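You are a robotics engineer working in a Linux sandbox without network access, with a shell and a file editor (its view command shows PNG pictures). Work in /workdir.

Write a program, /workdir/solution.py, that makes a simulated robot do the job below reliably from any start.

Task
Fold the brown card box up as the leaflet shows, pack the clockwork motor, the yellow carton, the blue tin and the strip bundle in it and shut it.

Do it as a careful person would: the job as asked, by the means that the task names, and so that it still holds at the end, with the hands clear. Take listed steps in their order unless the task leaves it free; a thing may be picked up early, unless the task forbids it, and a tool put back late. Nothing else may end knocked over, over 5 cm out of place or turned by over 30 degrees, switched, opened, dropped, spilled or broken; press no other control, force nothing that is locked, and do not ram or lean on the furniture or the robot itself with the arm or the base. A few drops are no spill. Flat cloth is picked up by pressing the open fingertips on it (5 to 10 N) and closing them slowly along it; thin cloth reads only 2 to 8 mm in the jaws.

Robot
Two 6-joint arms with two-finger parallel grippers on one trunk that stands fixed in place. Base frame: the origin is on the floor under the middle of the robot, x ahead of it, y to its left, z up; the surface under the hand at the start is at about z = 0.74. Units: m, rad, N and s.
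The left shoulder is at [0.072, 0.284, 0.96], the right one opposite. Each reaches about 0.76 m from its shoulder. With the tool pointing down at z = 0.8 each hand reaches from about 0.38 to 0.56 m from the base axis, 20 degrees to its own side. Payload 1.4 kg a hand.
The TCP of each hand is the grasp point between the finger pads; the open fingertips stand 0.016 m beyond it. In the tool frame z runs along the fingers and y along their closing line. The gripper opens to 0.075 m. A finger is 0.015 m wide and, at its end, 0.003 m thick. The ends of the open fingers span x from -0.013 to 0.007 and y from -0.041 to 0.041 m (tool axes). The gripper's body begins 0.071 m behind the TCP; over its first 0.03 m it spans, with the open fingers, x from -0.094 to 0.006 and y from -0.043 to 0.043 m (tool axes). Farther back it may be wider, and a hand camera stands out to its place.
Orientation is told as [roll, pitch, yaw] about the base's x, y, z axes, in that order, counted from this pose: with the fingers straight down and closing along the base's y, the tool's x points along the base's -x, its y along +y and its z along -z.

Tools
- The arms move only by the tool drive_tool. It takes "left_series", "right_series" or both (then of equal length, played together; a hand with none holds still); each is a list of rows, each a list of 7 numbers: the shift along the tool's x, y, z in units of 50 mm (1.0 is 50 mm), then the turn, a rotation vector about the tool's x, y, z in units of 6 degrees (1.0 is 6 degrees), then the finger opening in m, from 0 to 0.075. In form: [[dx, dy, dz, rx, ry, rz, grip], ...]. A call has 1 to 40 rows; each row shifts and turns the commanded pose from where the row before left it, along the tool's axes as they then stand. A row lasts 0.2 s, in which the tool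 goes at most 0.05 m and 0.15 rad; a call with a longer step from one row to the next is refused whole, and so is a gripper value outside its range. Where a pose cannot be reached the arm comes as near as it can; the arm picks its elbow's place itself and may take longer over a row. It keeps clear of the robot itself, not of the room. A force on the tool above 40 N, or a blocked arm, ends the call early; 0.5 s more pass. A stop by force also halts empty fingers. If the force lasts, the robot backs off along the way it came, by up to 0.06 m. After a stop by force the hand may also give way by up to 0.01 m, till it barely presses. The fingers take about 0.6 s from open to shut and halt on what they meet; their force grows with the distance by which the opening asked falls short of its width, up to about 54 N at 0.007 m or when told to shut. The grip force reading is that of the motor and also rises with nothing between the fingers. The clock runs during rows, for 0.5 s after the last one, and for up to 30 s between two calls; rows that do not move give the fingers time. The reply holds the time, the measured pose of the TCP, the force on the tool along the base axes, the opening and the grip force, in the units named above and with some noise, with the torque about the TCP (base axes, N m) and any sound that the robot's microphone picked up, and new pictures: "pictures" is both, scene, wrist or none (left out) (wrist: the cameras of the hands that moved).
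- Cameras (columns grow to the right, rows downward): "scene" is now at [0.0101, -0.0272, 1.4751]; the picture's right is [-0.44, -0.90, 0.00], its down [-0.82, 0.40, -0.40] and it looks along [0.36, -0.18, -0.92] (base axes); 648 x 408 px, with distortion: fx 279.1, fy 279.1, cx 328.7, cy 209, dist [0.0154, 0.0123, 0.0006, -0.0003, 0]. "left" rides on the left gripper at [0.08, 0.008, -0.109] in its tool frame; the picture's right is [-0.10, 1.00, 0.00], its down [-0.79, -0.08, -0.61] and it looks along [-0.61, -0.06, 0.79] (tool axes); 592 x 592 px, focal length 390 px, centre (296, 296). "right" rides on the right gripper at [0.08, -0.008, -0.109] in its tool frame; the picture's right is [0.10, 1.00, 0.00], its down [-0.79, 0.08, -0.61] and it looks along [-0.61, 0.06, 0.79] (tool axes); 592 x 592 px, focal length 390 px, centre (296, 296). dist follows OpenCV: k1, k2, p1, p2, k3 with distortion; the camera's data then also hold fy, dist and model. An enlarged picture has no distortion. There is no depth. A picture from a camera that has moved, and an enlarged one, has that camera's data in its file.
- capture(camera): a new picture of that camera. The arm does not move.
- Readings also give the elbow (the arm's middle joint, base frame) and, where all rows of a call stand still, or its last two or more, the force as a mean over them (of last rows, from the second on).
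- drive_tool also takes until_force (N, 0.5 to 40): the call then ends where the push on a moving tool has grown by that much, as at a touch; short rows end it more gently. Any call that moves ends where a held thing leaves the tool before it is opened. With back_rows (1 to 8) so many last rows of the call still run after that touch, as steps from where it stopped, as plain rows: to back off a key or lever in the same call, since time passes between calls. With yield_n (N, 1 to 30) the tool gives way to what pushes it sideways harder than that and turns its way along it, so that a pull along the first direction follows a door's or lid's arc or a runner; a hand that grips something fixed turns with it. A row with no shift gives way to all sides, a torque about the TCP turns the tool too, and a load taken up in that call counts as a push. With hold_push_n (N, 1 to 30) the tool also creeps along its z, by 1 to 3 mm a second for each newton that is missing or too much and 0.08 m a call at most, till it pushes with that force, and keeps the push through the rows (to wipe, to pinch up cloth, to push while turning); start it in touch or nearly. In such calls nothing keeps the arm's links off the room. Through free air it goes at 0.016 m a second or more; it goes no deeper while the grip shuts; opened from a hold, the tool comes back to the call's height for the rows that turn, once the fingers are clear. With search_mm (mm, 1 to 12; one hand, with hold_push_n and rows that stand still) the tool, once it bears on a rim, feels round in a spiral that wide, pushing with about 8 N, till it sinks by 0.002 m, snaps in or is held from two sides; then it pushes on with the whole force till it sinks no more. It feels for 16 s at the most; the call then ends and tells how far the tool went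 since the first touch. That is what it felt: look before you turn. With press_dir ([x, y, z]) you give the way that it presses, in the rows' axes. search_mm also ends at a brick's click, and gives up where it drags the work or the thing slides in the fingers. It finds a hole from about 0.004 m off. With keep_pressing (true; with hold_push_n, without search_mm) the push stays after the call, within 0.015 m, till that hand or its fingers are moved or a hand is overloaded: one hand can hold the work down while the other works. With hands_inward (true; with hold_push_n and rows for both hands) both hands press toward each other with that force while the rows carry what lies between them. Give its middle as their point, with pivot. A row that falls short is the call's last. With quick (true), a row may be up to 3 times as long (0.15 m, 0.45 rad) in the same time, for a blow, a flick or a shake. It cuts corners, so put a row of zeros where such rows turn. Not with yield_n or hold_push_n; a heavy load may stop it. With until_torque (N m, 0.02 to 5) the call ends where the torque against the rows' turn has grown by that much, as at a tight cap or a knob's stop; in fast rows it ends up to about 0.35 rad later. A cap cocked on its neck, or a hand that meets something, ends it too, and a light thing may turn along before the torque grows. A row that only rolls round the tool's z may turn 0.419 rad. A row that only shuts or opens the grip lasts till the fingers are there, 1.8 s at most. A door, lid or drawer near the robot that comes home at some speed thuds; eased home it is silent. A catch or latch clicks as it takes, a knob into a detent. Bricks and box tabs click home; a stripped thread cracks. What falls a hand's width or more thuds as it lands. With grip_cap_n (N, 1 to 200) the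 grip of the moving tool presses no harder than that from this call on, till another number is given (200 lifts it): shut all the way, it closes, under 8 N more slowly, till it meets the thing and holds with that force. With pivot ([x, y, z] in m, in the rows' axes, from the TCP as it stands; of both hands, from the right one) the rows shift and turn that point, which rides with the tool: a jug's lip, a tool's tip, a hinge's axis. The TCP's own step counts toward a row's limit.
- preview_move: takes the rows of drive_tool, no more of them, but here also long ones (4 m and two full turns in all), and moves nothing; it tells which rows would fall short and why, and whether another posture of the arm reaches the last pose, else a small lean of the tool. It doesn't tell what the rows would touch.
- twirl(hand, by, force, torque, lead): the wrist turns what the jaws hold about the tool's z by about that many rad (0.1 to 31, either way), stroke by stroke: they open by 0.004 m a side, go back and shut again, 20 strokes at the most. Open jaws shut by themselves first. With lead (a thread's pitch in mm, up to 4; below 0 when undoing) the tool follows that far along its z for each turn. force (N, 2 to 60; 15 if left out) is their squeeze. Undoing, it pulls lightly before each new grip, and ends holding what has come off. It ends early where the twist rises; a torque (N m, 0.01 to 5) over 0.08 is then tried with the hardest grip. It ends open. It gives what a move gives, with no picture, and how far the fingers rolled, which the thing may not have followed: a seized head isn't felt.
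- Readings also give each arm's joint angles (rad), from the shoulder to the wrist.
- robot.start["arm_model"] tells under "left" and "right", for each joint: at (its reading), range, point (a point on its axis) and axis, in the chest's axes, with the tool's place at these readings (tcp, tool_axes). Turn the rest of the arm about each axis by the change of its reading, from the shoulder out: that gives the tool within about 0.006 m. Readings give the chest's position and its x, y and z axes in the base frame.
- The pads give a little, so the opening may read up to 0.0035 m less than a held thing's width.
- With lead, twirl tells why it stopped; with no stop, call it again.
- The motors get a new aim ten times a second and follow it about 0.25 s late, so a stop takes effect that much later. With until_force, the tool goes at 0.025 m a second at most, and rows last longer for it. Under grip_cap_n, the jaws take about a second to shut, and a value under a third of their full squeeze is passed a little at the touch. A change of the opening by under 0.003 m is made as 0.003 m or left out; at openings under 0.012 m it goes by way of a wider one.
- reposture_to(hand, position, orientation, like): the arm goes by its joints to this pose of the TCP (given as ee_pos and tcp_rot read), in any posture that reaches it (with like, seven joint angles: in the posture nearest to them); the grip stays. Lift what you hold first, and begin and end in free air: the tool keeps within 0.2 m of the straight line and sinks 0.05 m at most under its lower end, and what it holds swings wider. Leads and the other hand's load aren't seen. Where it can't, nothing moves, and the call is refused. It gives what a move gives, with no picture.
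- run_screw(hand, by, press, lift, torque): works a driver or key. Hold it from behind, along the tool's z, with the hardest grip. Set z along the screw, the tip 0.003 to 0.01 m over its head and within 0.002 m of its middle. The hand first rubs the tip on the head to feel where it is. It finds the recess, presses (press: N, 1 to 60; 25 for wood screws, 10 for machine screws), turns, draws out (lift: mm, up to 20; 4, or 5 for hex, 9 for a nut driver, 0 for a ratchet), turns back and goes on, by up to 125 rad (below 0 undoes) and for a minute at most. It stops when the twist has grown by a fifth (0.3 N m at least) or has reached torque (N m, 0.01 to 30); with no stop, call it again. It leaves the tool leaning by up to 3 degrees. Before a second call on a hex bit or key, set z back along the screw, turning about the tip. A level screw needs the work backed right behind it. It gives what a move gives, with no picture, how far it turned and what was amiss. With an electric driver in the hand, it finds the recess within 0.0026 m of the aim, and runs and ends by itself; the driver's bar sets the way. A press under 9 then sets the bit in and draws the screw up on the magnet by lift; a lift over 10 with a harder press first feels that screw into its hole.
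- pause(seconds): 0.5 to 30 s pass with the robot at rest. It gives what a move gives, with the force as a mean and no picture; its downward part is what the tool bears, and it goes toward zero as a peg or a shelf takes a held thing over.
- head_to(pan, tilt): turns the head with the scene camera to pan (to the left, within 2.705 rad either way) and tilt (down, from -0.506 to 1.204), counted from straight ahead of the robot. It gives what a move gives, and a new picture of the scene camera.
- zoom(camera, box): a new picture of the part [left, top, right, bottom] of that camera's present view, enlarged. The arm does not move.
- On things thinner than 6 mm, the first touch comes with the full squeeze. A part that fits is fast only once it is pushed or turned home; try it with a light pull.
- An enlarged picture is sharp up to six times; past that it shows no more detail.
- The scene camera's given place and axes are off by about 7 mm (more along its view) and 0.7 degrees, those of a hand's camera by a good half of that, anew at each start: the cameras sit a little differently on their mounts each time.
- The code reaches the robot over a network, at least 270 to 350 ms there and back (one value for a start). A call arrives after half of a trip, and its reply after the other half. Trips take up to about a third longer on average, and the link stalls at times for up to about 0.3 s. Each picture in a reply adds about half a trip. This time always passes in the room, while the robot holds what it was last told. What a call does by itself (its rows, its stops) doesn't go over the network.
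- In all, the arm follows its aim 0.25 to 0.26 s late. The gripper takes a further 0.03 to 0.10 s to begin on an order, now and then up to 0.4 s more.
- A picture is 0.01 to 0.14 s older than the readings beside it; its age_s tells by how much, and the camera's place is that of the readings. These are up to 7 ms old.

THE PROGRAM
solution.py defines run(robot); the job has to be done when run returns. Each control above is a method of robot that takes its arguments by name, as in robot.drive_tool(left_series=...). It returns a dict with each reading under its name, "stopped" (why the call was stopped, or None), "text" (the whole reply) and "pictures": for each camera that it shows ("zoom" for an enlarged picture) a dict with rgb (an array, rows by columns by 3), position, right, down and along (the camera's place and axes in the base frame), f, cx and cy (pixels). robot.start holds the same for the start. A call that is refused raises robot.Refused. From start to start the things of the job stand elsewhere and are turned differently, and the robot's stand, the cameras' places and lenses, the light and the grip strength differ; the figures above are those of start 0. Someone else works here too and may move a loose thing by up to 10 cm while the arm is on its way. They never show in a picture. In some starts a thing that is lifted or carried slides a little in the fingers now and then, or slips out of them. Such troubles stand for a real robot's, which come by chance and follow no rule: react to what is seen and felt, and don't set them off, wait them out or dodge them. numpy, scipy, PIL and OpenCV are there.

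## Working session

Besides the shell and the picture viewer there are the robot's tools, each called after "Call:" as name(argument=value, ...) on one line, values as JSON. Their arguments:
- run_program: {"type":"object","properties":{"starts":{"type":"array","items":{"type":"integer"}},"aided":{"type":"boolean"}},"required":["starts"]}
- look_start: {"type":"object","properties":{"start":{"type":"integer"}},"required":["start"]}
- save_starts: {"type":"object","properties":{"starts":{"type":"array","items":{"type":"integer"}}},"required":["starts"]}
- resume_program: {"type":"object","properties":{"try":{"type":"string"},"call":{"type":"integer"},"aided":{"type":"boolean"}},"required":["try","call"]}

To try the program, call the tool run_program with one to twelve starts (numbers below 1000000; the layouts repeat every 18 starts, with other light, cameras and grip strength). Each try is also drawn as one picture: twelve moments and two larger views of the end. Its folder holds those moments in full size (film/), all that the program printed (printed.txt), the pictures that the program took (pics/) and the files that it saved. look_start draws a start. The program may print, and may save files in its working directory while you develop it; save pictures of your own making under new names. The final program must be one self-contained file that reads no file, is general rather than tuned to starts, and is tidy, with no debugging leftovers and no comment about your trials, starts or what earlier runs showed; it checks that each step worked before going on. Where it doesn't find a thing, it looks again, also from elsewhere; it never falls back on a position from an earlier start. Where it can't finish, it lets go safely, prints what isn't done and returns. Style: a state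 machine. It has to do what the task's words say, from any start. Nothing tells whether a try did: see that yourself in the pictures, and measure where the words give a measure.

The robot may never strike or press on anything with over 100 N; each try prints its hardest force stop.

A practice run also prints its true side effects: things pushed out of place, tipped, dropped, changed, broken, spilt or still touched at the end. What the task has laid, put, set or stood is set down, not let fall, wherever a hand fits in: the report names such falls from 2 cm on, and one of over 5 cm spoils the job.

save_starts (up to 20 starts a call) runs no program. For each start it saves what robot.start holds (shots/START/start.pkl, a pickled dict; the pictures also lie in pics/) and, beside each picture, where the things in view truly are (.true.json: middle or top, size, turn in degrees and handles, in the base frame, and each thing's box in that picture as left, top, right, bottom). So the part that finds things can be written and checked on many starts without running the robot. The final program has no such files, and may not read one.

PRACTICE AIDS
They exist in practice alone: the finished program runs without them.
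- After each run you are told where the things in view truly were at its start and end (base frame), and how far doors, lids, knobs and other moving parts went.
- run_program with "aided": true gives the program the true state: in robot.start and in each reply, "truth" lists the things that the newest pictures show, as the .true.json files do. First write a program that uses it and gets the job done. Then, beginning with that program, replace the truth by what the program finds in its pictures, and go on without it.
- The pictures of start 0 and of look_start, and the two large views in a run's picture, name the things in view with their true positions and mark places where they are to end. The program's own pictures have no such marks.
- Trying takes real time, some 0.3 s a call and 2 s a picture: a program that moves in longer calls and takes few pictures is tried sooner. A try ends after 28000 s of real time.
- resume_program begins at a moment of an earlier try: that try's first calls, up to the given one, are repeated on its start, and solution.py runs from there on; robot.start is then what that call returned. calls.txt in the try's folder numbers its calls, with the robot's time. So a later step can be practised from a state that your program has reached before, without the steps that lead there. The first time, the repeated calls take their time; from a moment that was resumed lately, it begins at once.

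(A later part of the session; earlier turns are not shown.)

```bash
cd /workdir && sed -n 420,850p prog/7_steps.py
```

```text
def raise_front_wall(rig):
    """Drags the front edge up till its creases give, scoops it, and stands the wall up."""
    box = rig.box

    def strokes(pitch):
        def at(y, z, lean, grip, force=FREE):
            return lengthwise(box, 'left', y, z, lean, pitch, grip, force)

        def rim(y, z, lean=8, force=FREE):
            return lengthwise(box, 'left', y, z, lean, pitch - 15, 0.04, force)

        def drag(angle, lean, push, bears=True):
            c, s = cos_sin(angle)
            force = push * np.array([0, c, -s]) + bears * min(2.5, 0.15 * angle + 0.3) * np.array([0, s, c])
            return rim(-81.5 - 115 * c, 115 * s, lean, force)

        def chain(front, top, grip=0.0, push=0, depth=28):
            _, y, z = box.local(box.folded({'front': front, 'top': top, 'inner': 0}).on('inner', (0, -197 + depth, CARD / 2)))
            c, s = cos_sin(front)
            return at(y, z, 90 - front - top, grip, (0, push * s, push * c))

        return [Stroke(rim(-207, 90), rim(-207, 10)), Stroke(rim(-207, 0), lands=True),
                Stroke(rim(-207, -2), rim(-191, -2.5), rim(-195, -2.5, force=(0, 6, -1)), pace=0.006, skims=True),
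                Stroke(*[drag(angle, 8 - angle / 5, min(9, 7 + angle / 8)) for angle in (4, 9, 15, 22, 32)], pace=0.01, rest=2),
                Stroke(drag(20, 4, 4, False), drag(10, 4, 1, False), rim(-210, 20), at(-215, 20, 45, 0.05), at(-210, 4.5, 45, 0.05), pace=0.025),
                Stroke(at(-192, 4.5, 45, 0.05), at(-180, 8, 48, 0.05), at(-168, 16, 48, 0.05), chain(0, 45, 0.05), chain(0, 45),
                       pace=0.01, rest=2, grips=True),
                Stroke(*[chain(front, top, 0, push) for front, top, push in ((15, 40, 4), (35, 35, 4), (60, 30, 3), (80, 25, 2), (87, 25, 2))],
                       pace=0.015),
                Stroke(chain(70, 25), chain(55, 25, 0.04), chain(55, 25, 0.04, depth=-25), pace=0.015)]

    work_on_base(rig, strokes, ((15, 25, 35),), {'front': 90, 'top': 25}, {'front': 46, 'top': 18, 'inner': 0})


def fold_inner_wall(rig):
    """Rolls the inner wall over the ears, pinches it flat low down where that takes least force, and draws its tabs into the slots."""
    box, arm = rig.box, rig.arms['left']
    rolled = 180 if box.angles['front'] > 80 else box.angles['top'] + box.angles['inner']
    _, out, up = box.local(box.on('inner', (0, -197 if rolled < 55 else -180, 0)))

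    def at(pitch, y, z, lean, grip, force=FREE):
        return lengthwise(box, 'left', y, z, lean, pitch, grip, force, Y)

    def roll(pitch):
        path = ((55, -120, 90, 20, 0.06, (0, 1, 0)), (55, -85, 95, 15, 0.06, (0, 2, 0)), (55, -58, 86, 10, 0.06, (0, 2, -1)),
                (75, -44, 70, 5, 0.06, (0, 0, -3)), (100, -42, 56, 5, 0.06, (0, -1, -4)), (180, -43, 42, 0, 0.06, (0, -2, -5)),
                (180, -48, 30, 0, 0.055, (0, -3, -5)), (999, -56, 14, 0, 0.04, (0, 0, -8 * (rolled < 180))))
        start = ((out - 25, up + 40, 25), (out - 15, up - 14, 25)) if rolled < 55 else [(-50 if rolled == 180 else out, max(up, 60) + z, 5)
                                                                                          for z in (50, 10)]
        return [Stroke(*[at(pitch, *k, 0.06) for k in start]),
                *[Stroke(at(pitch, *k), pace=0.012, rest=1, within=0.024) for most, *k in path if rolled < most]]

    def pinch(pitch, push):
        steps = ((-62, 5, 0, 0.028, (0, 0, -push)), (-66, 4, 0, 0.021, (0, 0, -0.7 * push)), (-70, 4, 0, 0.015, (0, 0, -2)), (-76, 4, 0, 0.0))
        return [Stroke(at(pitch, *k), pace=0.012, rest=3) for k in steps]

    def inner_finger(pitch, y, z, force=FREE):
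        return at(pitch, y, z, -8, 0.04, force)

    folded = {crease: 90 for crease in ('front', 'top', 'inner', 'near', 'far', 'near front ear', 'far front ear')}
    with base_held(rig, lambda pitch: roll(pitch) + [Stroke(inner_finger(pitch, -62, 14))], ((15, 25, 35),), folded) as (pitch,):
        perform(rig, 'left', roll(pitch))
        for push in (10, 16, 22):
            play(rig, 'left', pinch(pitch, push))
            if arm.opening < 0.0115:
                break
        else:
            raise Failed('the inner wall does not go flat')
        hold, draw = rig.arms['right'].goal, partial(inner_finger, pitch)
        rig.move({'left': [at(pitch, -67, 6, 0, 0.022), draw(-62, 15), draw(-72, 13)]}, pace=0.015)
        for down in (0, 16):
            rig.move({'left': [draw(-73, 12, (0, -17, -down))], 'right': [hold.but(force=box.R @ [0, 11, -14])]}, pace=0.012, rest=2)
        rig.move({'left': [draw(-70, 12), draw(-62, 15), draw(-62, 100)], 'right': [hold]}, pace=0.02)


def press_tabs(rig):
    """Presses on the top of the wall till its tabs are home; it bears down only once the fingers sit squarely on it."""
    def press(pitch, yaw, z, force=0):
        return finger(rig.box, 'left', (0, -75, z), 0, pitch, yaw, force=(0, 0, -force))

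    way = choose(lambda *way: room(rig, 'left', [press(*way, 110), press(*way, 58, 28)]), (0, 10, 20), (90, 70, 110))
    press, late = partial(press, *way), np.zeros(3)
    perform(rig, 'left', [Stroke(press(110), press(72))])
    check_unmoved(rig)
    for _ in range(3):
        late += (press(58).p - rig.arms['left'].p) * (X + Y)
        rig.move({'left': [press(*k).but(shift=late) for k in ((68,), (58, 6))]}, pace=0.012, rest=1)
        _, aside, sunk = (press(58).p - rig.arms['left'].p) @ rig.box.R * 1000
        if -2.5 < aside < 5 and sunk < 8:
            break
    else:
        raise Failed('the fingers do not come to sit on the wall')
    rig.move({'left': [press(58, 28).but(shift=late)]}, pace=0.01, rest=4)
    rig.move({'left': [press(60), press(85)]})
    park(rig, 'left')
    if rig.clicks == 0:
        raise Failed('the tabs have not clicked into their slots', 'fold the inner wall')


def fold_back_ear(rig, side):
    """The front finger keeps the back wall flat while the hind one nudges the ear over it; then the ear is pushed round."""
    ear = side + ' back ear'
    start = rig.box.angles[ear]

    def strokes(box, slant, *turns):
        over = nudge_strokes(box, 'right', side, slant, -11, CARD, 3.5) * int(start < 25)
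        return over + ear_strokes(box, 'right', ear, (106 if side == 'near' else -106, 125), max(5, start - 15), *turns)

    work_on_tray(rig, strokes, ((36, 28, 44), (36, 28, 44), (10, 20, 0), (90, 120, 60, 30, 0)), {ear: 92})


def on_flap(box, slant, back, lid, flap, grip=0.0, depth=18, push=0.0):
    c, s = cos_sin(back + lid)
    return clamp(box.folded({'back': back, 'lid': lid, 'flap': flap}), 'flap', (0, 336 - depth), 1, slant, grip, (0, push * c, push * s))


def raise_back_wall(rig):
    """Drags the lid's end up till the creases give, scoops it, and creases the back wall and the lid by it."""
    def strokes(box, pitch):
        def at(y, z, lean):
            return lengthwise(box, 'right', y, z, lean, pitch, 0.066)

        def rim(y, z, force=FREE):
            return lengthwise(box, 'right', y, z, 8, pitch - 15, 0.04, force)

        def drag(angle, push, bears=True):
            c, s = cos_sin(angle)
            return rim(81.5 + 252 * c, 252 * s, push * np.array([0, -c, -s]) + bears * min(1.5, 0.1 * angle + 0.3) * np.array([0, -s, c]))

        chain = partial(on_flap, box, -pitch, depth=28)
        return [Stroke(rim(346, 90), rim(346, 10)), Stroke(rim(346, 0), lands=True),
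                Stroke(rim(346, -2), rim(330, -2.5), rim(334, -2.5, (0, -4, -1)), pace=0.006, skims=True),
                Stroke(*[drag(angle, min(7, 5 + angle / 10)) for angle in (4, 9, 15, 22, 30, 38)], pace=0.012, rest=4),
                Stroke(drag(25, 3, False), drag(15, 1, False), rim(358, 70), at(358, 70, 45), at(350, 7, 45), pace=0.025),
                Stroke(at(332, 7, 45), at(320, 12, 48), at(308, 25, 50), at(290, 70, 52), chain(25, 12, 0, 0.05), chain(25, 12, 0),
                       pace=0.015, rest=2, grips=True),
                Stroke(chain(40, 8, 0, push=2), chain(55, 4, 0, push=3), chain(70, 0, 0, push=3), chain(88, -4, -12, push=2), pace=0.02, rest=15),
                Stroke(chain(65, 20, 0), chain(45, 45, 0), chain(25, 65, 0), pace=0.02, rest=15),
                Stroke(chain(32, 45, 0), chain(32, 32, 0, 0.05), chain(32, 32, 0, 0.05, depth=-25), pace=0.025)]

    work_on_tray(rig, strokes, ((15, 25, 35),), {'back': 28, 'lid': 27})


# ---------------------------------------------------------------- folding the lid

LID_WAYS = ((12, 22, 2, 32, -8), (0, 25, 50))


def wing_strokes(side, box, slant, twist, end_slope):
    """Grips a wing from the lid's end and rolls the hand about its crease."""
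    s, wing, slope = 1 if side == 'near' else -1, side + ' wing', box.angles['back'] + box.angles['lid']
    start = min(box.angles[wing], 88) * (box.angles[wing] > 25)

    def grasp(angle, depth=19, grip=0.0, rise=None):
        rise = (end_slope - slope) * (angle - start) / (158 - start) if rise is None else rise
        return clamp(box.folded({wing: angle, 'back': box.angles['back'] + rise}), wing, (s * 121, 270 - depth), -s, -s * slant, grip)

    first = max(start, twist)
    return [Stroke(*[grasp(start, depth, 0.06).but(R=grasp(first).R) for depth in (-35, 19)], pace=0.02),
            Stroke(grasp(first), rest=2, grips=True), Stroke(*map(grasp, np.linspace(first, 158, 7)[1:]), pace=0.02, rest=45),
            Stroke(grasp(120), grasp(95), grasp(92, 19, 0.04, 0), grasp(92, -30, 0.04, 0), pace=0.02)]


def flap_strokes(box, slant):
    """Folds the flap only so far that it springs back short of square: its push on the front wall keeps the lid shut."""
    chain, now = partial(on_flap, box, slant), [box.angles[crease] for crease in ('back', 'lid', 'flap')]
    return [Stroke(chain(*now, 0.06, -30), chain(*now, 0.06), pace=0.02), Stroke(chain(*now), rest=2, grips=True),
            Stroke(*[chain(*k) for k in ((20, 20, 30), (14, 12, 65), (8, 5, 100), (2, 0, 135)) if k[2] > now[2]], pace=0.02, rest=18),
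            Stroke(chain(4, 4, 100), chain(8, 8, 80), chain(8, 8, 78, 0.05), chain(8, 8, 78, 0.05, -40), pace=0.02)]


def lid_push(box, pitch, yaw, back, lid, along, lean, force=0.0, gap=0.0):
    return against(box.folded({'back': back, 'lid': lid}), 'lid', (0, 136.7 + along), attitude(box, 'right', lean, pitch, yaw), force, gap)


def lid_strokes(box, pitch, yaw):
    """Gets under the lid, creases the back wall upright so that the wings will clear the ears, and pushes the lid over
    till its flap hangs above the front wall."""
    def wall(back, force, gap=0):
        return against(box.folded({'back': back}), 'back', (0, 128), attitude(box, 'right', 50, pitch, yaw), force, gap)

    push = partial(lid_push, box, pitch, yaw)
    under = [finger(box, 'right', (0, y, z), 50, pitch, yaw) for y, z in ((335, 120), (320, 8), (275, 8))]
    lift = [push(*k, 50) for k in ((20, 10, 115), (35, 25, 110), (40, 35, 80), (40, 35, 25))]
    over = ((70, 26, 60, 45, 0.5), (90, 30, 62, 42, 1.5), (90, 48, 80, 34, 2.5), (90, 62, 95, 25, 3))
    return [Stroke(*under[:2]), Stroke(under[2], *lift, wall(55, 1), wall(72, 3), wall(90, 5), pace=0.02, rest=20),
            Stroke(wall(75, 1), wall(50, 0, 8), push(45, 24, 60, 48, 0, 8), pace=0.02),
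            Stroke(*[push(*k) for k in over], pace=0.012, rest=1)]


def fold_wing(rig, side):
    work_on_tray(rig, partial(wing_strokes, side), ((8, 14), (0, 15, 30), (55, 70, 40)), {side + ' wing': 90})


def fold_flap(rig):
    work_on_tray(rig, flap_strokes, ((-15, -25, -5, -35),), {'back': 4, 'lid': 8, 'flap': 76})


def place_tray(rig):
    """Puts the empty tray where both hands can reach into it and can shut it."""
    def others(box):
        into = [room(rig, hand, [finger(box, hand, (-45, 45 * SIDE[hand], 70), 20, 15, 45)]) for hand in HANDS]
        return min(*into, room(rig, 'left', [finger(box, 'left', (0, y, z), 45, 12, 0) for y, z in ((-102, 3), (-108, 104))]))

    make_room(rig, lid_strokes, LID_WAYS, {}, others)


def shut_lid(rig):
    """The right hand pushes the lid over; the left one backs the tray up, then tucks the flap in behind the front wall."""
    place_tray(rig)
    box, right = rig.box, rig.arms['right']

    def left(pitch, y, z, force=FREE, lean=45):
        return finger(box, 'left', (0, y, z), lean, pitch, 0, force=force)

    way, stance = arrange(rig, 'right', partial(lid_strokes, box), LID_WAYS,
                          lambda pitch: left(pitch, -95, 0, (0, 0, -12)), ((12, 22, 2, 32),), NOTHING)
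    left, push = partial(left, *stance), partial(lid_push, box, *way, 90)
    perform(rig, 'left', [Stroke(left(-104, 90), left(-104, 12), pace=0.025)])
    check_unmoved(rig)
    late = lag(rig, 'left')
    rig.move({'left': [left(-86, 6).but(shift=late), left(-86, 0, (0, 0, -12)).but(shift=late)]}, pace=0.015)
    perform(rig, 'right', lid_strokes(box, *way))
    if right.p[2] > right.goal.p[2] + 0.002 or np.linalg.norm(lag(rig, 'right')) > 0.026:
        raise Failed('a wing does not go into the tray', 'fold the near wing')
    rig.move({'left': [left(-88, 4), left(-105, 30), left(-105, 68)]}, pace=0.02)
    for deeper in (0, 5, 10):
        def tuck(y, z):
            return left(y + deeper, z, (0, 1.5, 0)).but(shift=late)

        rig.move({'left': [left(-108, 104), left(-90, 103)], 'right': [push(62, 95, 25, 3)]}, pace=0.02)
        late = lag(rig, 'left')
        rig.move({'left': [tuck(-76, 95), tuck(-63, 88)]}, pace=0.01, rest=1)
        for lid, y, z in ((71, -64, 76), (79, -70, 68)):
            rig.move({'left': [tuck(y, z)], 'right': [push(lid, 95, 22, 3.5)]}, pace=0.01, rest=1)
        rig.move({'left': [left(-90, 80), left(-120, 100)], 'right': [push(81, 95, 22, 3.5), push(86, 95, 22, 4)]}, pace=0.015, rest=1)
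        if box.local(right.p)[2] < 67:
            break
    else:
        raise Failed('the flap does not go in')
    rig.move({'left': [left(-170, 130, lean=20)], 'right': [push(90, 95, 22, 6)]}, pace=0.015, rest=20)
    rig.box = box.folded({'back': 90, 'lid': 90, 'flap': 88})
    lift_off(rig, 'right')
    park(rig, 'left')


def press_lid(rig):
    """Presses the lid's front down and feels that it lies level with the walls."""
    def press(z, force, *stance):
        return finger(rig.box, 'right', (0, -35, z), *stance, force=(0, 0, -force))

    stance = choose(lambda *stance: room(rig, 'right', [press(130, 0, *stance), press(58, 7, *stance)]), (10, 20, 30), *STANCES[1:])
    perform(rig, 'right', [Stroke(press(130, 0, *stance), press(90, 0, *stance)),
                           Stroke(press(60, 2, *stance), press(57, 7, *stance), pace=0.012, rest=15)])
    height = rig.box.local(rig.arms['right'].p)[2]
    lift_off(rig, 'right')
    if height > 65:
        raise Failed('the lid does not go right down')
    rig.robot.pause(seconds=4)


# ---------------------------------------------------------------- packing

SQUEEZE = {'clockwork motor': 20, 'yellow carton': 9, 'blue tin': 14, 'strip bundle': 12}
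CORNERS = ((-1, 1), (-1, -1), (1, 1), (1, -1))
MIDDLE = np.array([0, 4])
SPOTS = np.mgrid[18:56:3, 18:56:3].reshape(2, -1).T


def in_tray(rig, thing):
    return bool((np.abs(rig.box.local(thing.origin)[:2]) < (85, 75)).all())


def tray_room(rims):
    """The room (mm) that outlines in the tray leave to its walls and to where the wings and the flap come down."""
    x, y = rims[..., 0], rims[..., 1]
    return np.min([np.interp(y, (-62, -48, 44, 62), (86, 80, 80, 86)) - np.abs(x), y + 68, 76 - y], 0).min(-1)


def head_sighting(rig, name):
    found = spot_thing(rig.wide_view(), name, partial(on_table, rig))
    view = found and rig.close_view([found[0] + (x, y, 0) for x in (-0.08, 0.08) for y in (-0.08, 0.08)])
    return found and measure_thing(view, name, partial(on_table, rig), rig.box)


def find_thing(rig, name):
    """Looks for a thing with the head camera, then again with each arm elsewhere, then with the hands' cameras."""
    found = head_sighting(rig, name)
    for hand in HANDS:
        if not found:
            travel(rig, hand, Goal((0.33, 0.06 * SIDE[hand], 1.03), attitude(AHEAD, hand, 0, 15, 0), OPEN))
            found = head_sighting(rig, name)
            park(rig, hand)
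    for hand in HANDS:
        for x, y in ((0.3, 0.45), (0.3, 0.2), (0.45, 0.1), (0.6, 0.2), (0.55, 0.5)):
            goal = not found and looking_at(rig, hand, np.array([x, SIDE[hand] * y, TABLE]), 20, 10, 0, 0.38, 42)
            if goal:
                travel(rig, hand, goal)
                found = measure_thing(rig.arms[hand].true_view(rig.hand_view(hand)), name, partial(on_table, rig), rig.box)
        park(rig, hand)
    if not found:
        raise Failed(f'the {name} is not to be seen')
    rig.things[name] = found[0]
    return found[0]


def grasp_of(name, thing, spin, pitch, lean, along, floor=0.0):
    """A goal for the jaws round a thing, opened 5 mm a side."""
    length, width, height = SIZES[name]
    R = thing.R @ turn(Z, spin) @ turn(Y, pitch) @ turn(X, lean) @ DOWN
    tip = 4 + 7 * abs(cos_sin(pitch)[1]) + 0.3 * max(abs(lean) - 8, 0)
    p = thing.at(along, 0, floor + height / 2) + R[:, 2] * (height / 2 - tip) / 1000 / -R[2, 2] + 0.003 * R[:, 0]
    return Goal(p, R, min(((length if spin % 180 == 90 else width) + 10) / 1000, OPEN))


def widened(goal):
    return goal.but(grip=min(goal.grip + 0.022, OPEN))


def places_in_tray(rig, name):
    """Poses for a thing in the free quarters of the tray, with the room to spare (m). Only the last thing may overstep its quarter."""
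    packed = {other: thing for other, thing in rig.things.items() if other != name and in_tray(rig, thing)}
    taken = [tuple(np.sign(rig.box.local(thing.origin)[:2] - MIDDLE)) for thing in packed.values()]
    others = cKDTree(rig.box.local(thing_points(packed))[:, :2])
    for corner in [corner for corner in CORNERS if corner not in taken]:
        spots = MIDDLE + corner * SPOTS
        for yaw in range(0, 360, 10):
            rims = spots[:, None] + (rim_of(name) @ turn(Z, yaw).T)[:, :2]
            spare = np.minimum(tray_room(rims), others.query(rims)[0].min(1) - 4).clip(max=10)
            if len(packed) < len(SIZES) - 1:
                spare = np.minimum(spare, ((rims - MIDDLE) * corner).min((1, 2)) + 1)
            best = (spare - 0.01 * SPOTS.sum(1)).argmax()
            yield Box(*rig.box.at(*spots[best], 0)[:2], rig.box.pose[2] + yaw), spare[best] / 1000


def resting_place(rig, hand, name, hold, things):
    """A bare spot of the table in easy reach."""
    avoid = np.vstack([things, card_points(rig.box)])

    def space(x, y, yaw):
        goal = widened(grasp_of(name, Box(x, y, yaw), *hold))
        return min(room(rig, hand, with_approach(goal), avoid=avoid, load=0.065), x - rig.edge - 0.05, rig.wall - 0.07 - y)

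    return Box(*choose(space, (0.38, 0.33, 0.43, 0.28, 0.48), SIDE[hand] * np.array([0.4, 0.34, 0.46, 0.28, 0.52, 0.22]), range(0, 360, 45)))


def holds_of(name):
    """Ways to hold a thing: spin, pitch, lean and place along it, each with what it costs in sureness."""
    length, width, _ = SIZES[name]
    shifts = (0, length / 2 - 22, 22 - length / 2)
    grips = [(spin, 0, 0) for spin in range(0, 360, 30)] if length == width else [(spin, k, 3e-4 * abs(k)) for spin in (0, 180) for k in shifts]
    grips += [(spin, 0, 0.004) for spin in (90, 270) if width < length < 66]
    return {(spin, pitch, lean, along): cost + 1e-4 * abs(pitch) + 4e-4 * abs(lean)
            for spin, along, cost in grips for pitch in range(-48, 49, 8) for lean in (0, 8, -8) + (16, -16) * (width < 20)}


def plan_packing(rig, hand, name, thing):
    """A way to hold the thing and a goal that sets it down, such that the arm has room at both. If no hold suits both
    the thing's place and the tray, the goal is on the table, where the thing can be taken anew."""
    things = thing_points({other: pose for other, pose in rig.things.items() if other != name})
    avoid, places = np.vstack([raised_card(rig.box), things]), list(places_in_tray(rig, name))

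    def space(goal, enough):
        least = room(rig, hand, [goal, above(goal, 0.08)], avoid=avoid)
        return min(least, enough) - enough + 2 * min(least, 0)

    def best_in_tray(hold):
        goals = [(grasp_of(name, place, *hold, CARD), spare) for place, spare in places]
        return max(((space(goal, 0.007) + spare - 0.01, goal) for goal, spare in goals), key=lambda plan: plan[0])

    merits = {hold: space(widened(grasp_of(name, thing, *hold)), 0.012) - cost for hold, cost in holds_of(name).items()}
    holds = sorted(merits, key=merits.get, reverse=True)[:24]
    least = max(best_in_tray((spin, 0, 0, 0))[0] for spin in (0, 180)) - 0.007
    best = merits[holds[0]] + least - 0.003, holds[0], None
    for hold in holds:
        if merits[hold] > best[0] + 0.001:
            merit, goal = best_in_tray(hold)
            if merit > least and merits[hold] + merit > best[0]:
                best = merits[hold] + merit, hold, goal
    _, hold, goal = best
    return hold, goal or grasp_of(name, resting_place(rig, hand, name, hold, things), *hold)


def set_down(rig, hand, goal):
    """Lowers what the hand holds till it stands, and only then opens."""
    shut = goal.but(grip=0.0)
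    travel(rig, hand, above(shut, 0.085), load=0.035)
    rig.move({hand: [above(shut, 0.012)]}, pace=0.02, carrying=True)
    rig.move({hand: [shut.but(shift=-0.002 * Z, force=-Z)]}, pace=0.008, rest=1, carrying=True)
    if rig.arms[hand].p[2] > goal.p[2] + 0.03:
        rig.move({hand: [above(shut, 0.085)]}, carrying=True)
        raise Failed('the thing has met something on its way down')
    rig.move({hand: [goal]}, rest=3, grip_cap_n=200)
    rig.move({hand: [above(goal, 0.09)]}, pace=0.025)


def pack(rig, name):
    thing, arm = rig.things[name], rig.arms['left' if rig.things[name].origin[1] > -0.03 else 'right']
    hand = arm.hand
    for _ in range(4):
        hold, put = plan_packing(rig, hand, name, thing)
        travel(rig, hand, above(widened(grasp_of(name, thing, *hold)), 0.07), rest=1)
        found = measure_thing(arm.true_view(rig.hand_view(hand)), name, lambda spot: np.linalg.norm(spot - thing.origin) < 0.15, rig.box)
        if found is None:
            raise Failed(f'the {name} is no longer there')
        turned = ((found[0].pose[2] - thing.pose[2] + 90) % 180 - 90) * (SIZES[name][0] != SIZES[name][1])
        settled = np.linalg.norm(found[0].origin - thing.origin) < 0.015 and abs(turned) < 12
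        rig.things[name] = thing = Box(*found[0].pose[:2], thing.pose[2] + turned)
        if settled:
            break
    take = grasp_of(name, thing, *hold)
    rig.move({hand: [above(widened(take), 0.035), widened(take)]}, pace=0.015, rest=1)
    if arm.p[2] > take.p[2] + 0.011:
        raise Failed(f'a finger has landed on the {name}')
    rig.move({hand: [take.but(grip=0.0)]}, rest=6, grip_cap_n=SQUEEZE[name])
    try:
        rig.move({hand: [above(take, 0.07, grip=0.0)]}, pace=0.02, carrying=True)
        if arm.opening < 0.005:
            raise Failed(f'the jaws did not get the {name}')
        set_down(rig, hand, put)
    except Failed:
        rig.move({hand: [arm.goal.but(grip=0.0)]}, rest=3)
        if arm.opening > 0.005:
            set_down(rig, hand, take)
        raise
    park(rig, hand)
```

```bash
cd /workdir && cat prog/8_run.py prog/dev.py; cat mk.sh
```

```text
# ---------------------------------------------------------------- the state machine

State = namedtuple('State', 'reached act then')
MOST_TRIES = 5


def folded_to(crease, least, *groups):
    """A check that a crease stands at this angle or more. It asks a little less after each completed try."""
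    return lambda rig, tries: look(rig, *groups)[crease] >= least - 4 * max(tries - 1, 0)


def done_once(rig, tries):
    if rig.box is not None:
        look(rig)
    return tries > 0


def inner_wall_is_down(rig, tries):
    angles = look(rig, FRONT_RANGES, {'inner': INNER_RANGE})
    return tries > 0 and angles['front'] > 80


def is_packed(name, rig, tries):
    """A thing is packed when it lies in the tray and out of the way of wings and flap."""
    look(rig, LID_RANGES)
    thing = find_thing(rig, name)
    return in_tray(rig, thing) and tray_room(rig.box.local(thing.on('base', rim_of(name)))) > -4 * max(tries, 1)


def lid_is_down(rig, tries):
    angles = look(rig, LID_RANGES)
    return angles['back'] > 80 and angles['back'] + angles['lid'] > 167


def lid_is_home(rig, tries):
    if not lid_is_down(rig, tries):
        raise Failed('the lid has sprung open', 'shut the lid')
    return tries > 0


def wing_is_up(wing, rig, tries):
    return folded_to(wing, 87, LID_RANGES, {wing: WING_RANGE})(rig, tries) and tries > 0


def make_states():
    sides = ({'near': (0, 89)}, {'far': (0, 89)})
    steps = [('survey', done_once, survey),
             ('raise the near side', folded_to('near', 45, *sides), raise_near_side)]
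    steps += [(f'crease the {side} side', folded_to(side, 79, *sides), partial(crease_side, side=side)) for side in ('far', 'near')]
    for side in ('near', 'far'):
        ear = side + ' front ear'
        steps += [('fold the ' + ear, folded_to(ear, 79, {side: SIDE_RANGE, ear: EAR_RANGE}), partial(fold_front_ear, side=side))]
    steps += [(f'right the {side} side', done_once, partial(right_side, side=side)) for side in ('far', 'near')]
    steps += [('raise the front wall', folded_to('front', 30, {'front': (0, 92), 'top': (0, 60)}), raise_front_wall),
              ('fold the inner wall', inner_wall_is_down, fold_inner_wall), ('press the tabs home', done_once, press_tabs)]
    for side in ('near', 'far'):
        ear = side + ' back ear'
        steps += [('fold the ' + ear, folded_to(ear, 74, {ear: EAR_RANGE}), partial(fold_back_ear, side=side))]
    steps += [('raise the back wall', folded_to('lid', 14, LID_RANGES), raise_back_wall)]
    for side in ('near', 'far'):
        wing = side + ' wing'
        steps += [('fold the ' + wing, partial(wing_is_up, wing), partial(fold_wing, side=side))]
    steps += [('fold the flap', folded_to('flap', 55, LID_RANGES, {'flap': FLAP_RANGE}), fold_flap),
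              ('place the tray', done_once, place_tray)]
    steps += [('pack the ' + name, partial(is_packed, name), partial(pack, name=name)) for name in SIZES]
    steps += [('shut the lid', lid_is_down, shut_lid), ('press the lid home', lid_is_home, press_lid)]
    following = [step[0] for step in steps[1:]] + [None]
    return {name: State(reached, act, then) for (name, reached, act), then in zip(steps, following)}


STATES = make_states()


def work(rig, name):
    """Each state looks whether its aim is reached: if so the next one follows, if not it acts and looks again."""
    names, begun, completed = list(STATES), Counter(), Counter()
    while name is not None:
        state = STATES[name]
        try:
            if state.reached(rig, completed[name]):
                name = state.then
            elif begun[name] >= MOST_TRIES:
                break
            else:
                state.act(rig)
                begun[name] += 1
                completed[name] += 1
        except (Failed, rig.robot.Refused) as trouble:
            print(f'{name}: {trouble}')
            let_go(rig)
            begun[name] += 1
            if begun[name] > MOST_TRIES:
                break
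            if getattr(trouble, 'redo', None):
                for earlier in names[names.index(trouble.redo):names.index(name) + 1]:
                    completed[earlier] = 0
                name = trouble.redo
    if name is None:
        print('The box is folded, packed and shut.')
    else:
        print('Not done: ' + ', '.join(names[names.index(name):]) + '.')


def run(robot):
    work(Rig(robot), 'survey')


# ================================================================ dev hooks
import pickle, time, zlib, base64, sys, traceback, os
_log = open('log.txt', 'w', buffering=1)
np.set_printoptions(precision=1, suppress=True, linewidth=200)
def log(*a): print(*a, file=_log)
NAMES = {'left side': 'far', 'right side': 'near', 'left front ear': 'far front ear', 'right front ear': 'near front ear', 'front wall': 'front', 'wall top': 'top', 'inner wall': 'inner',
         'left back ear': 'far back ear', 'right back ear': 'near back ear', 'back wall': 'back', 'lid': 'lid', 'left lid wing': 'far wing', 'right lid wing': 'near wing', 'lid flap': 'flap'}
SHORT = {'far': 'FS', 'near': 'NS', 'far front ear': 'FFE', 'near front ear': 'NFE', 'front': 'FW', 'top': 'WT', 'inner': 'IW', 'far back ear': 'FBE', 'near back ear': 'NBE', 'back': 'BW', 'lid': 'LID', 'far wing': 'FWG', 'near wing': 'NWG', 'flap': 'FL'}
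f0 = lambda v: ' '.join('%.0f' % x for x in v)
class Counted:
    def __init__(s, robot, n=0): s._r, s.n, s.start, s.Refused = robot, n, robot.start, robot.Refused; s.truth = robot.start.get('truth', []); s.t = 0
    def __getattr__(s, name):
        def f(**k):
            s.n += 1; r = getattr(s._r, name)(**k)
            s.truth = r.get('truth', s.truth); s.t = r.get('t', s.t)
            return r
        return f
def truth(rig):
    T = {t['name']: t for t in rig.robot.truth}
    if 'brown card box' not in T: return None
    b = T['brown card box']; pose = np.array([*b['centre'][:2], b['yaw'] % 360])
    B = Box(*pose); g = getattr(rig, 'gauge', None)
    if g is not None:
        a, c = g; B = Box(*(c[:2] + turn(Z, c[2] - a[2])[:2, :2] @ (pose[:2] - a[:2])), pose[2] + c[2] - a[2])
    B.seen = {v: T['brown card box ' + k]['now'] for k, v in NAMES.items() if 'brown card box ' + k in T}; B.tilt = b['tilt']; B.raw = pose
    return B
def tline(rig, only=None):
    T = truth(rig)
    if T is None or rig.box is None: return ''
    last = rig.__dict__.setdefault('last', {}); out = []
    for k in SHORT:
        if k in T.seen and (abs(T.seen[k] - last.get(k, 0)) > 1.5 if only is None else k in only): out.append('%s%.0f' % (SHORT[k], T.seen[k])); last[k] = T.seen[k]
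    return '| %s %.0f%s %s' % (f0(rig.box.local(T.origin)[:2]), (T.pose[2] - rig.box.pose[2] + 180) % 360 - 180, '/%.0f' % T.tilt if T.tilt else '', ' '.join(out))
_move = Rig.move
def move(self, tracks, *a, **k):
    who = sys._getframe(1).f_code.co_name
    try: _move(self, tracks, *a, **k)
    finally:
        B = self.box or AHEAD; out = []
        for h in tracks:
            A = self.arms[h]
            out.append('%s[%s]e[%s]F[%s]%s' % (h[0], f0(B.local(A.p)), f0((A.p - A.goal.p) @ B.R * 1000), f0(A.force @ B.R), 'o%.1f' % (A.opening * 1000) if A.opening > 0.0005 else ''))
        log('    ~' if who == 'travel' else '    .', self.robot.n, *out, tline(self))
        for A in self.arms.values():
            if np.linalg.norm(self.reply.get(A.hand + '_ft_force', 0)) > 29: log('  ft', A.hand, self.reply[A.hand + '_ft_force'])
            if np.linalg.norm(A.force + self.reply.get(A.hand + '_ft_force', -A.force)) > 14: log('  !ODD', A.hand, A.force, self.reply[A.hand + '_ft_force'])
        for line in self.reply['text'].split('\n'):
            if line.strip() and not line.startswith(('t:', 'left_', 'right_', 'chest', 'head pan', 'left joints allow', 'right joints allow', 'stops so far', 'truth')): log('  #', line[:170])
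Rig.move = move
_settle = Rig.settle
def settle(self, hand):
    A = self.arms[hand]; e0 = A.p - A.goal.p; _settle(self, hand); e = (A.p - A.goal.p) * 1000
    log('  !sync' if np.abs(np.r_[e, e0 * 1000]).max() > 7 else '    s', hand[0], f0(e0 * 1000), '->', f0(e))
Rig.settle = settle
_drive = Rig.drive
def drive(self, rows, options):
    stop = _drive(self, rows, options)
    if stop and 'left the tool' in stop: log('    stop', list(rows), stop[:60])
    return stop
Rig.drive = drive
_choose = choose
_room = room; WHY = None
def room(rig, hand, goals, other=None, avoid=NOTHING, handled=NOTHING, load=0.0):
    v = _room(rig, hand, goals, other, avoid, handled, load)
    if WHY is not None:
        arm = rig.arms[hand]
        for k, g in enumerate(goals):
            told, (lies, play) = arm.joints_for(g), ik(hand, g.p, g.R); lim = np.minimum(told - Q_LOW, Q_HIGH - told); T, L = capsules(hand, told, g.grip), capsules(hand, lies, g.grip)
            (b, r), (w, z) = beads(L[2:-4]), beads(L[2:], 9)
            d = {'J%d' % (lim.argmin() + 1): .15 * lim.min(), 'play': .15 * play, 'bend': .15 * (told[2] - FORE_BEND - .15), 'body': min(body_clearance(T), body_clearance(L)), 'low': (b[:, 2] - r).min() - TABLE - .005,
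                 'wall': rig.wall + .02 - (b[:, 1] + r).max(), 'leaf': (leaflet_distance(rig, w) - z).min(), 'avoid': (cKDTree(avoid).query(w, distance_upper_bound=.09)[0] - z).min(), 'arm': 1 if other is None else clearance(np.vstack([T, L]), other) - .01}
            n = min(d, key=d.get); WHY.append((d[n], '%s%s@%d' % (hand[0], n, k)))
    return v
def choose(room_of, *ranges, **k):
    global WHY
    t = time.process_time(); r = _choose(room_of, *ranges, **k); WHY = []; m = room_of(*r); who = sys._getframe(1).f_code.co_name + (':' + min(WHY)[1] if WHY and m < 0.004 else ''); WHY = None
    if m < 0.004 or who not in ('travel', 'looking_at'): log('  ' + ('!' if m < 0.002 else ' ') + 'choose', who, r, '%.0f' % (m * 1000), '%.1fs' % (time.process_time() - t))
    return r
_look = look
def look(rig, *groups):
    t = time.process_time(); a = _look(rig, *groups); names = [n for g in groups for n in g]
    log('  look', rig.robot.n, np.round(rig.box.pose * [1000, 1000, 1]), ' '.join('%s%.0f' % (SHORT[n], a[n]) for n in names), 'm%.0f' % (100 * MIS[0]), tline(rig, names))
    return a
MIS = [0]; _misfit = Sight.misfit
def misfit(self, box): MIS[0] = _misfit(self, box); return MIS[0]
Sight.misfit = misfit
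_cu = check_unmoved
def check_unmoved(rig):
    try: _cu(rig)
    finally:
        if MIS[0] > 0.05: log('  !unmoved m%.0f' % (100 * MIS[0]))
_cal = calibrate
def calibrate(rig, box, shots):
    B = _cal(rig, box, shots); rig.gauge = None; T = truth(rig)
    if T: rig.gauge = (T.raw, B.pose)
    if len(shots) > 1: log('  cal', ''.join((s[0] or 'h')[0] for s in shots), T and (B.pose - T.raw) * [1000, 1000, 1], [(np.degrees(a.offset).round(1), (a.mount[:3] * 1000).round(1)) for a in rig.arms.values()])
    return B
_td = Rig.touch_down
def touch_down(self, hand, goal):
    _td(self, hand, goal); log('    bias', hand, round(self.arms[hand].bias[2] * 1000, 1))
Rig.touch_down = touch_down
_pp = plan_packing; PLACE = []
def true_thing(rig, name):
    T = {t['name']: t for t in rig.robot.truth}.get(name)
    return T and Box(*T['centre'][:2], T['yaw'])
def plan_packing(rig, hand, name, thing):
    t = time.process_time(); hold, put = _pp(rig, hand, name, thing)
    av = np.vstack([raised_card(rig.box), thing_points({o: p for o, p in rig.things.items() if o != name})])
    m = [room(rig, hand, [g, above(g, .08)], avoid=av) * 1000 for g in (widened(grasp_of(name, thing, *hold)), put)]
    g = grasp_of(name, Box(0, 0, 0), *hold); M = put.R @ g.R.T; place = Box(*(put.p - M @ g.p)[:2], np.degrees(np.arctan2(M[1, 0], M[0, 0])))
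    PLACE[:] = [place]
    log('  ' + ('!' if min(m) < 2 or not in_tray(rig, place) else ' ') + 'pack', hand, np.round(thing.pose * [1000, 1000, 1]), hold, 'to', f0(rig.box.local(place.origin)[:2]), round(place.pose[2] - rig.box.pose[2]) % 180,
        'spare %.0f' % tray_room(rig.box.local(place.on('base', rim_of(name)))), 'room', f0(m), '%.1fs' % (time.process_time() - t))
    return hold, put
_mt = measure_thing; RIG = []
def measure_thing(view, name, plausible, box):
    r = _mt(view, name, plausible, box); T = RIG and true_thing(RIG[0], name)
    if r: log('    seen', 'head' if view.position[2] > 1.3 else 'hand', name.split()[1], f0(box.local(r[0].origin)[:2]), round(r[0].pose[2] - box.pose[2]) % 180, 's%.2f' % r[1],
              *(['err', f0((r[0].origin - T.origin)[:2] * 1000), round((r[0].pose[2] - T.pose[2] + 90) % 180 - 90)] if T else []))
    return r
def plain(v):
    if isinstance(v, Box): return ('Box', v.pose, v.angles)
    if isinstance(v, dict): return {k: plain(x) for k, x in v.items()}
    return v
def unplain(v):
    if isinstance(v, tuple) and len(v) == 3 and isinstance(v[0], str) and v[0] == 'Box': return Box(*v[1], v[2])
    if isinstance(v, dict): return {k: unplain(x) for k, x in v.items()}
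    return v
def save(rig, name):
    d = plain({k: v for k, v in rig.__dict__.items() if k not in ('robot', 'reply', 'arms', 'scene')})
    arms = {h: dict(a.__dict__, goal=a.goal.__dict__) for h, a in rig.arms.items()}
    open('state_%02d.txt' % list(STATES).index(name), 'w').write(base64.b64encode(zlib.compress(pickle.dumps((rig.robot.n, name, d, dict(rig.scene.__dict__, rgb=None), arms)))).decode())
def load(robot, text):
    n, name, d, sc, arms = pickle.loads(zlib.decompress(base64.b64decode(text)))
    rig = object.__new__(Rig); rig.misfit = 0; rig.__dict__.update(unplain(d), robot=Counted(robot, n), reply=robot.start, arms={}, scene=object.__new__(View)); rig.scene.__dict__.update(sc)
    for h, a in arms.items():
        rig.arms[h] = object.__new__(Arm); rig.arms[h].__dict__.update(a, goal=Goal(**a['goal']))
    return rig, name
class Stop(Exception): pass
SEEN = set()
def hooked(i, name, st):
    def reached(rig, tries):
        RIG[:] = [rig]
        if name not in SEEN:
            SEEN.add(name); save(rig, name); log('== %d %s call %d t%.0f' % (i, name, rig.robot.n, rig.robot.t))
            if i == 1: log('  room: edge %.3f wall %.2f leaflet' % (rig.edge, rig.wall), rig.leaflet.pose.round(3).tolist(), {k.split()[1]: np.round(v.pose * [1000, 1000, 1]).tolist() for k, v in rig.things.items()})
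            if i >= UNTIL: raise Stop()
        return st.reached(rig, tries)
    def act(rig):
        try: st.act(rig)
        except Exception as e: log('  !FAIL', name, str(e)[:200]); raise
    return State(reached, act, st.then)
STATES.update({n: hooked(i, n, s) for i, (n, s) in enumerate(STATES.items())})
def run(robot):
    try: work(*(load(robot, STATE) if STATE else (Rig(Counted(robot)), 'survey'))); log('== end')
    except Stop: pass
    except Exception: log('  !EXC', *[l for l in traceback.format_exc().split('\n') if l.strip(' ^~')][-7:])
#!/bin/bash
# mk.sh final | mk.sh UNTIL [RUNNO_start STATE_NO]
cd /workdir; cat prog/[1-8]_*.py > solution.py
if [ "$1" != final ]; then cat prog/dev.py >> solution.py; [ -f extra.py ] && cat extra.py >> solution.py; echo "UNTIL = $1" >> solution.py
if [ -n "$2" ]; then R=$(ls -d runs/$2*); echo "STATE = '$(cat $R/state_$(printf %02d $3).txt)'" >> solution.py; echo "$(basename $R) $(grep "^== $3 " $R/log.txt)"; else echo "STATE = None" >> solution.py; fi; fi
python3 -m py_compile solution.py
```

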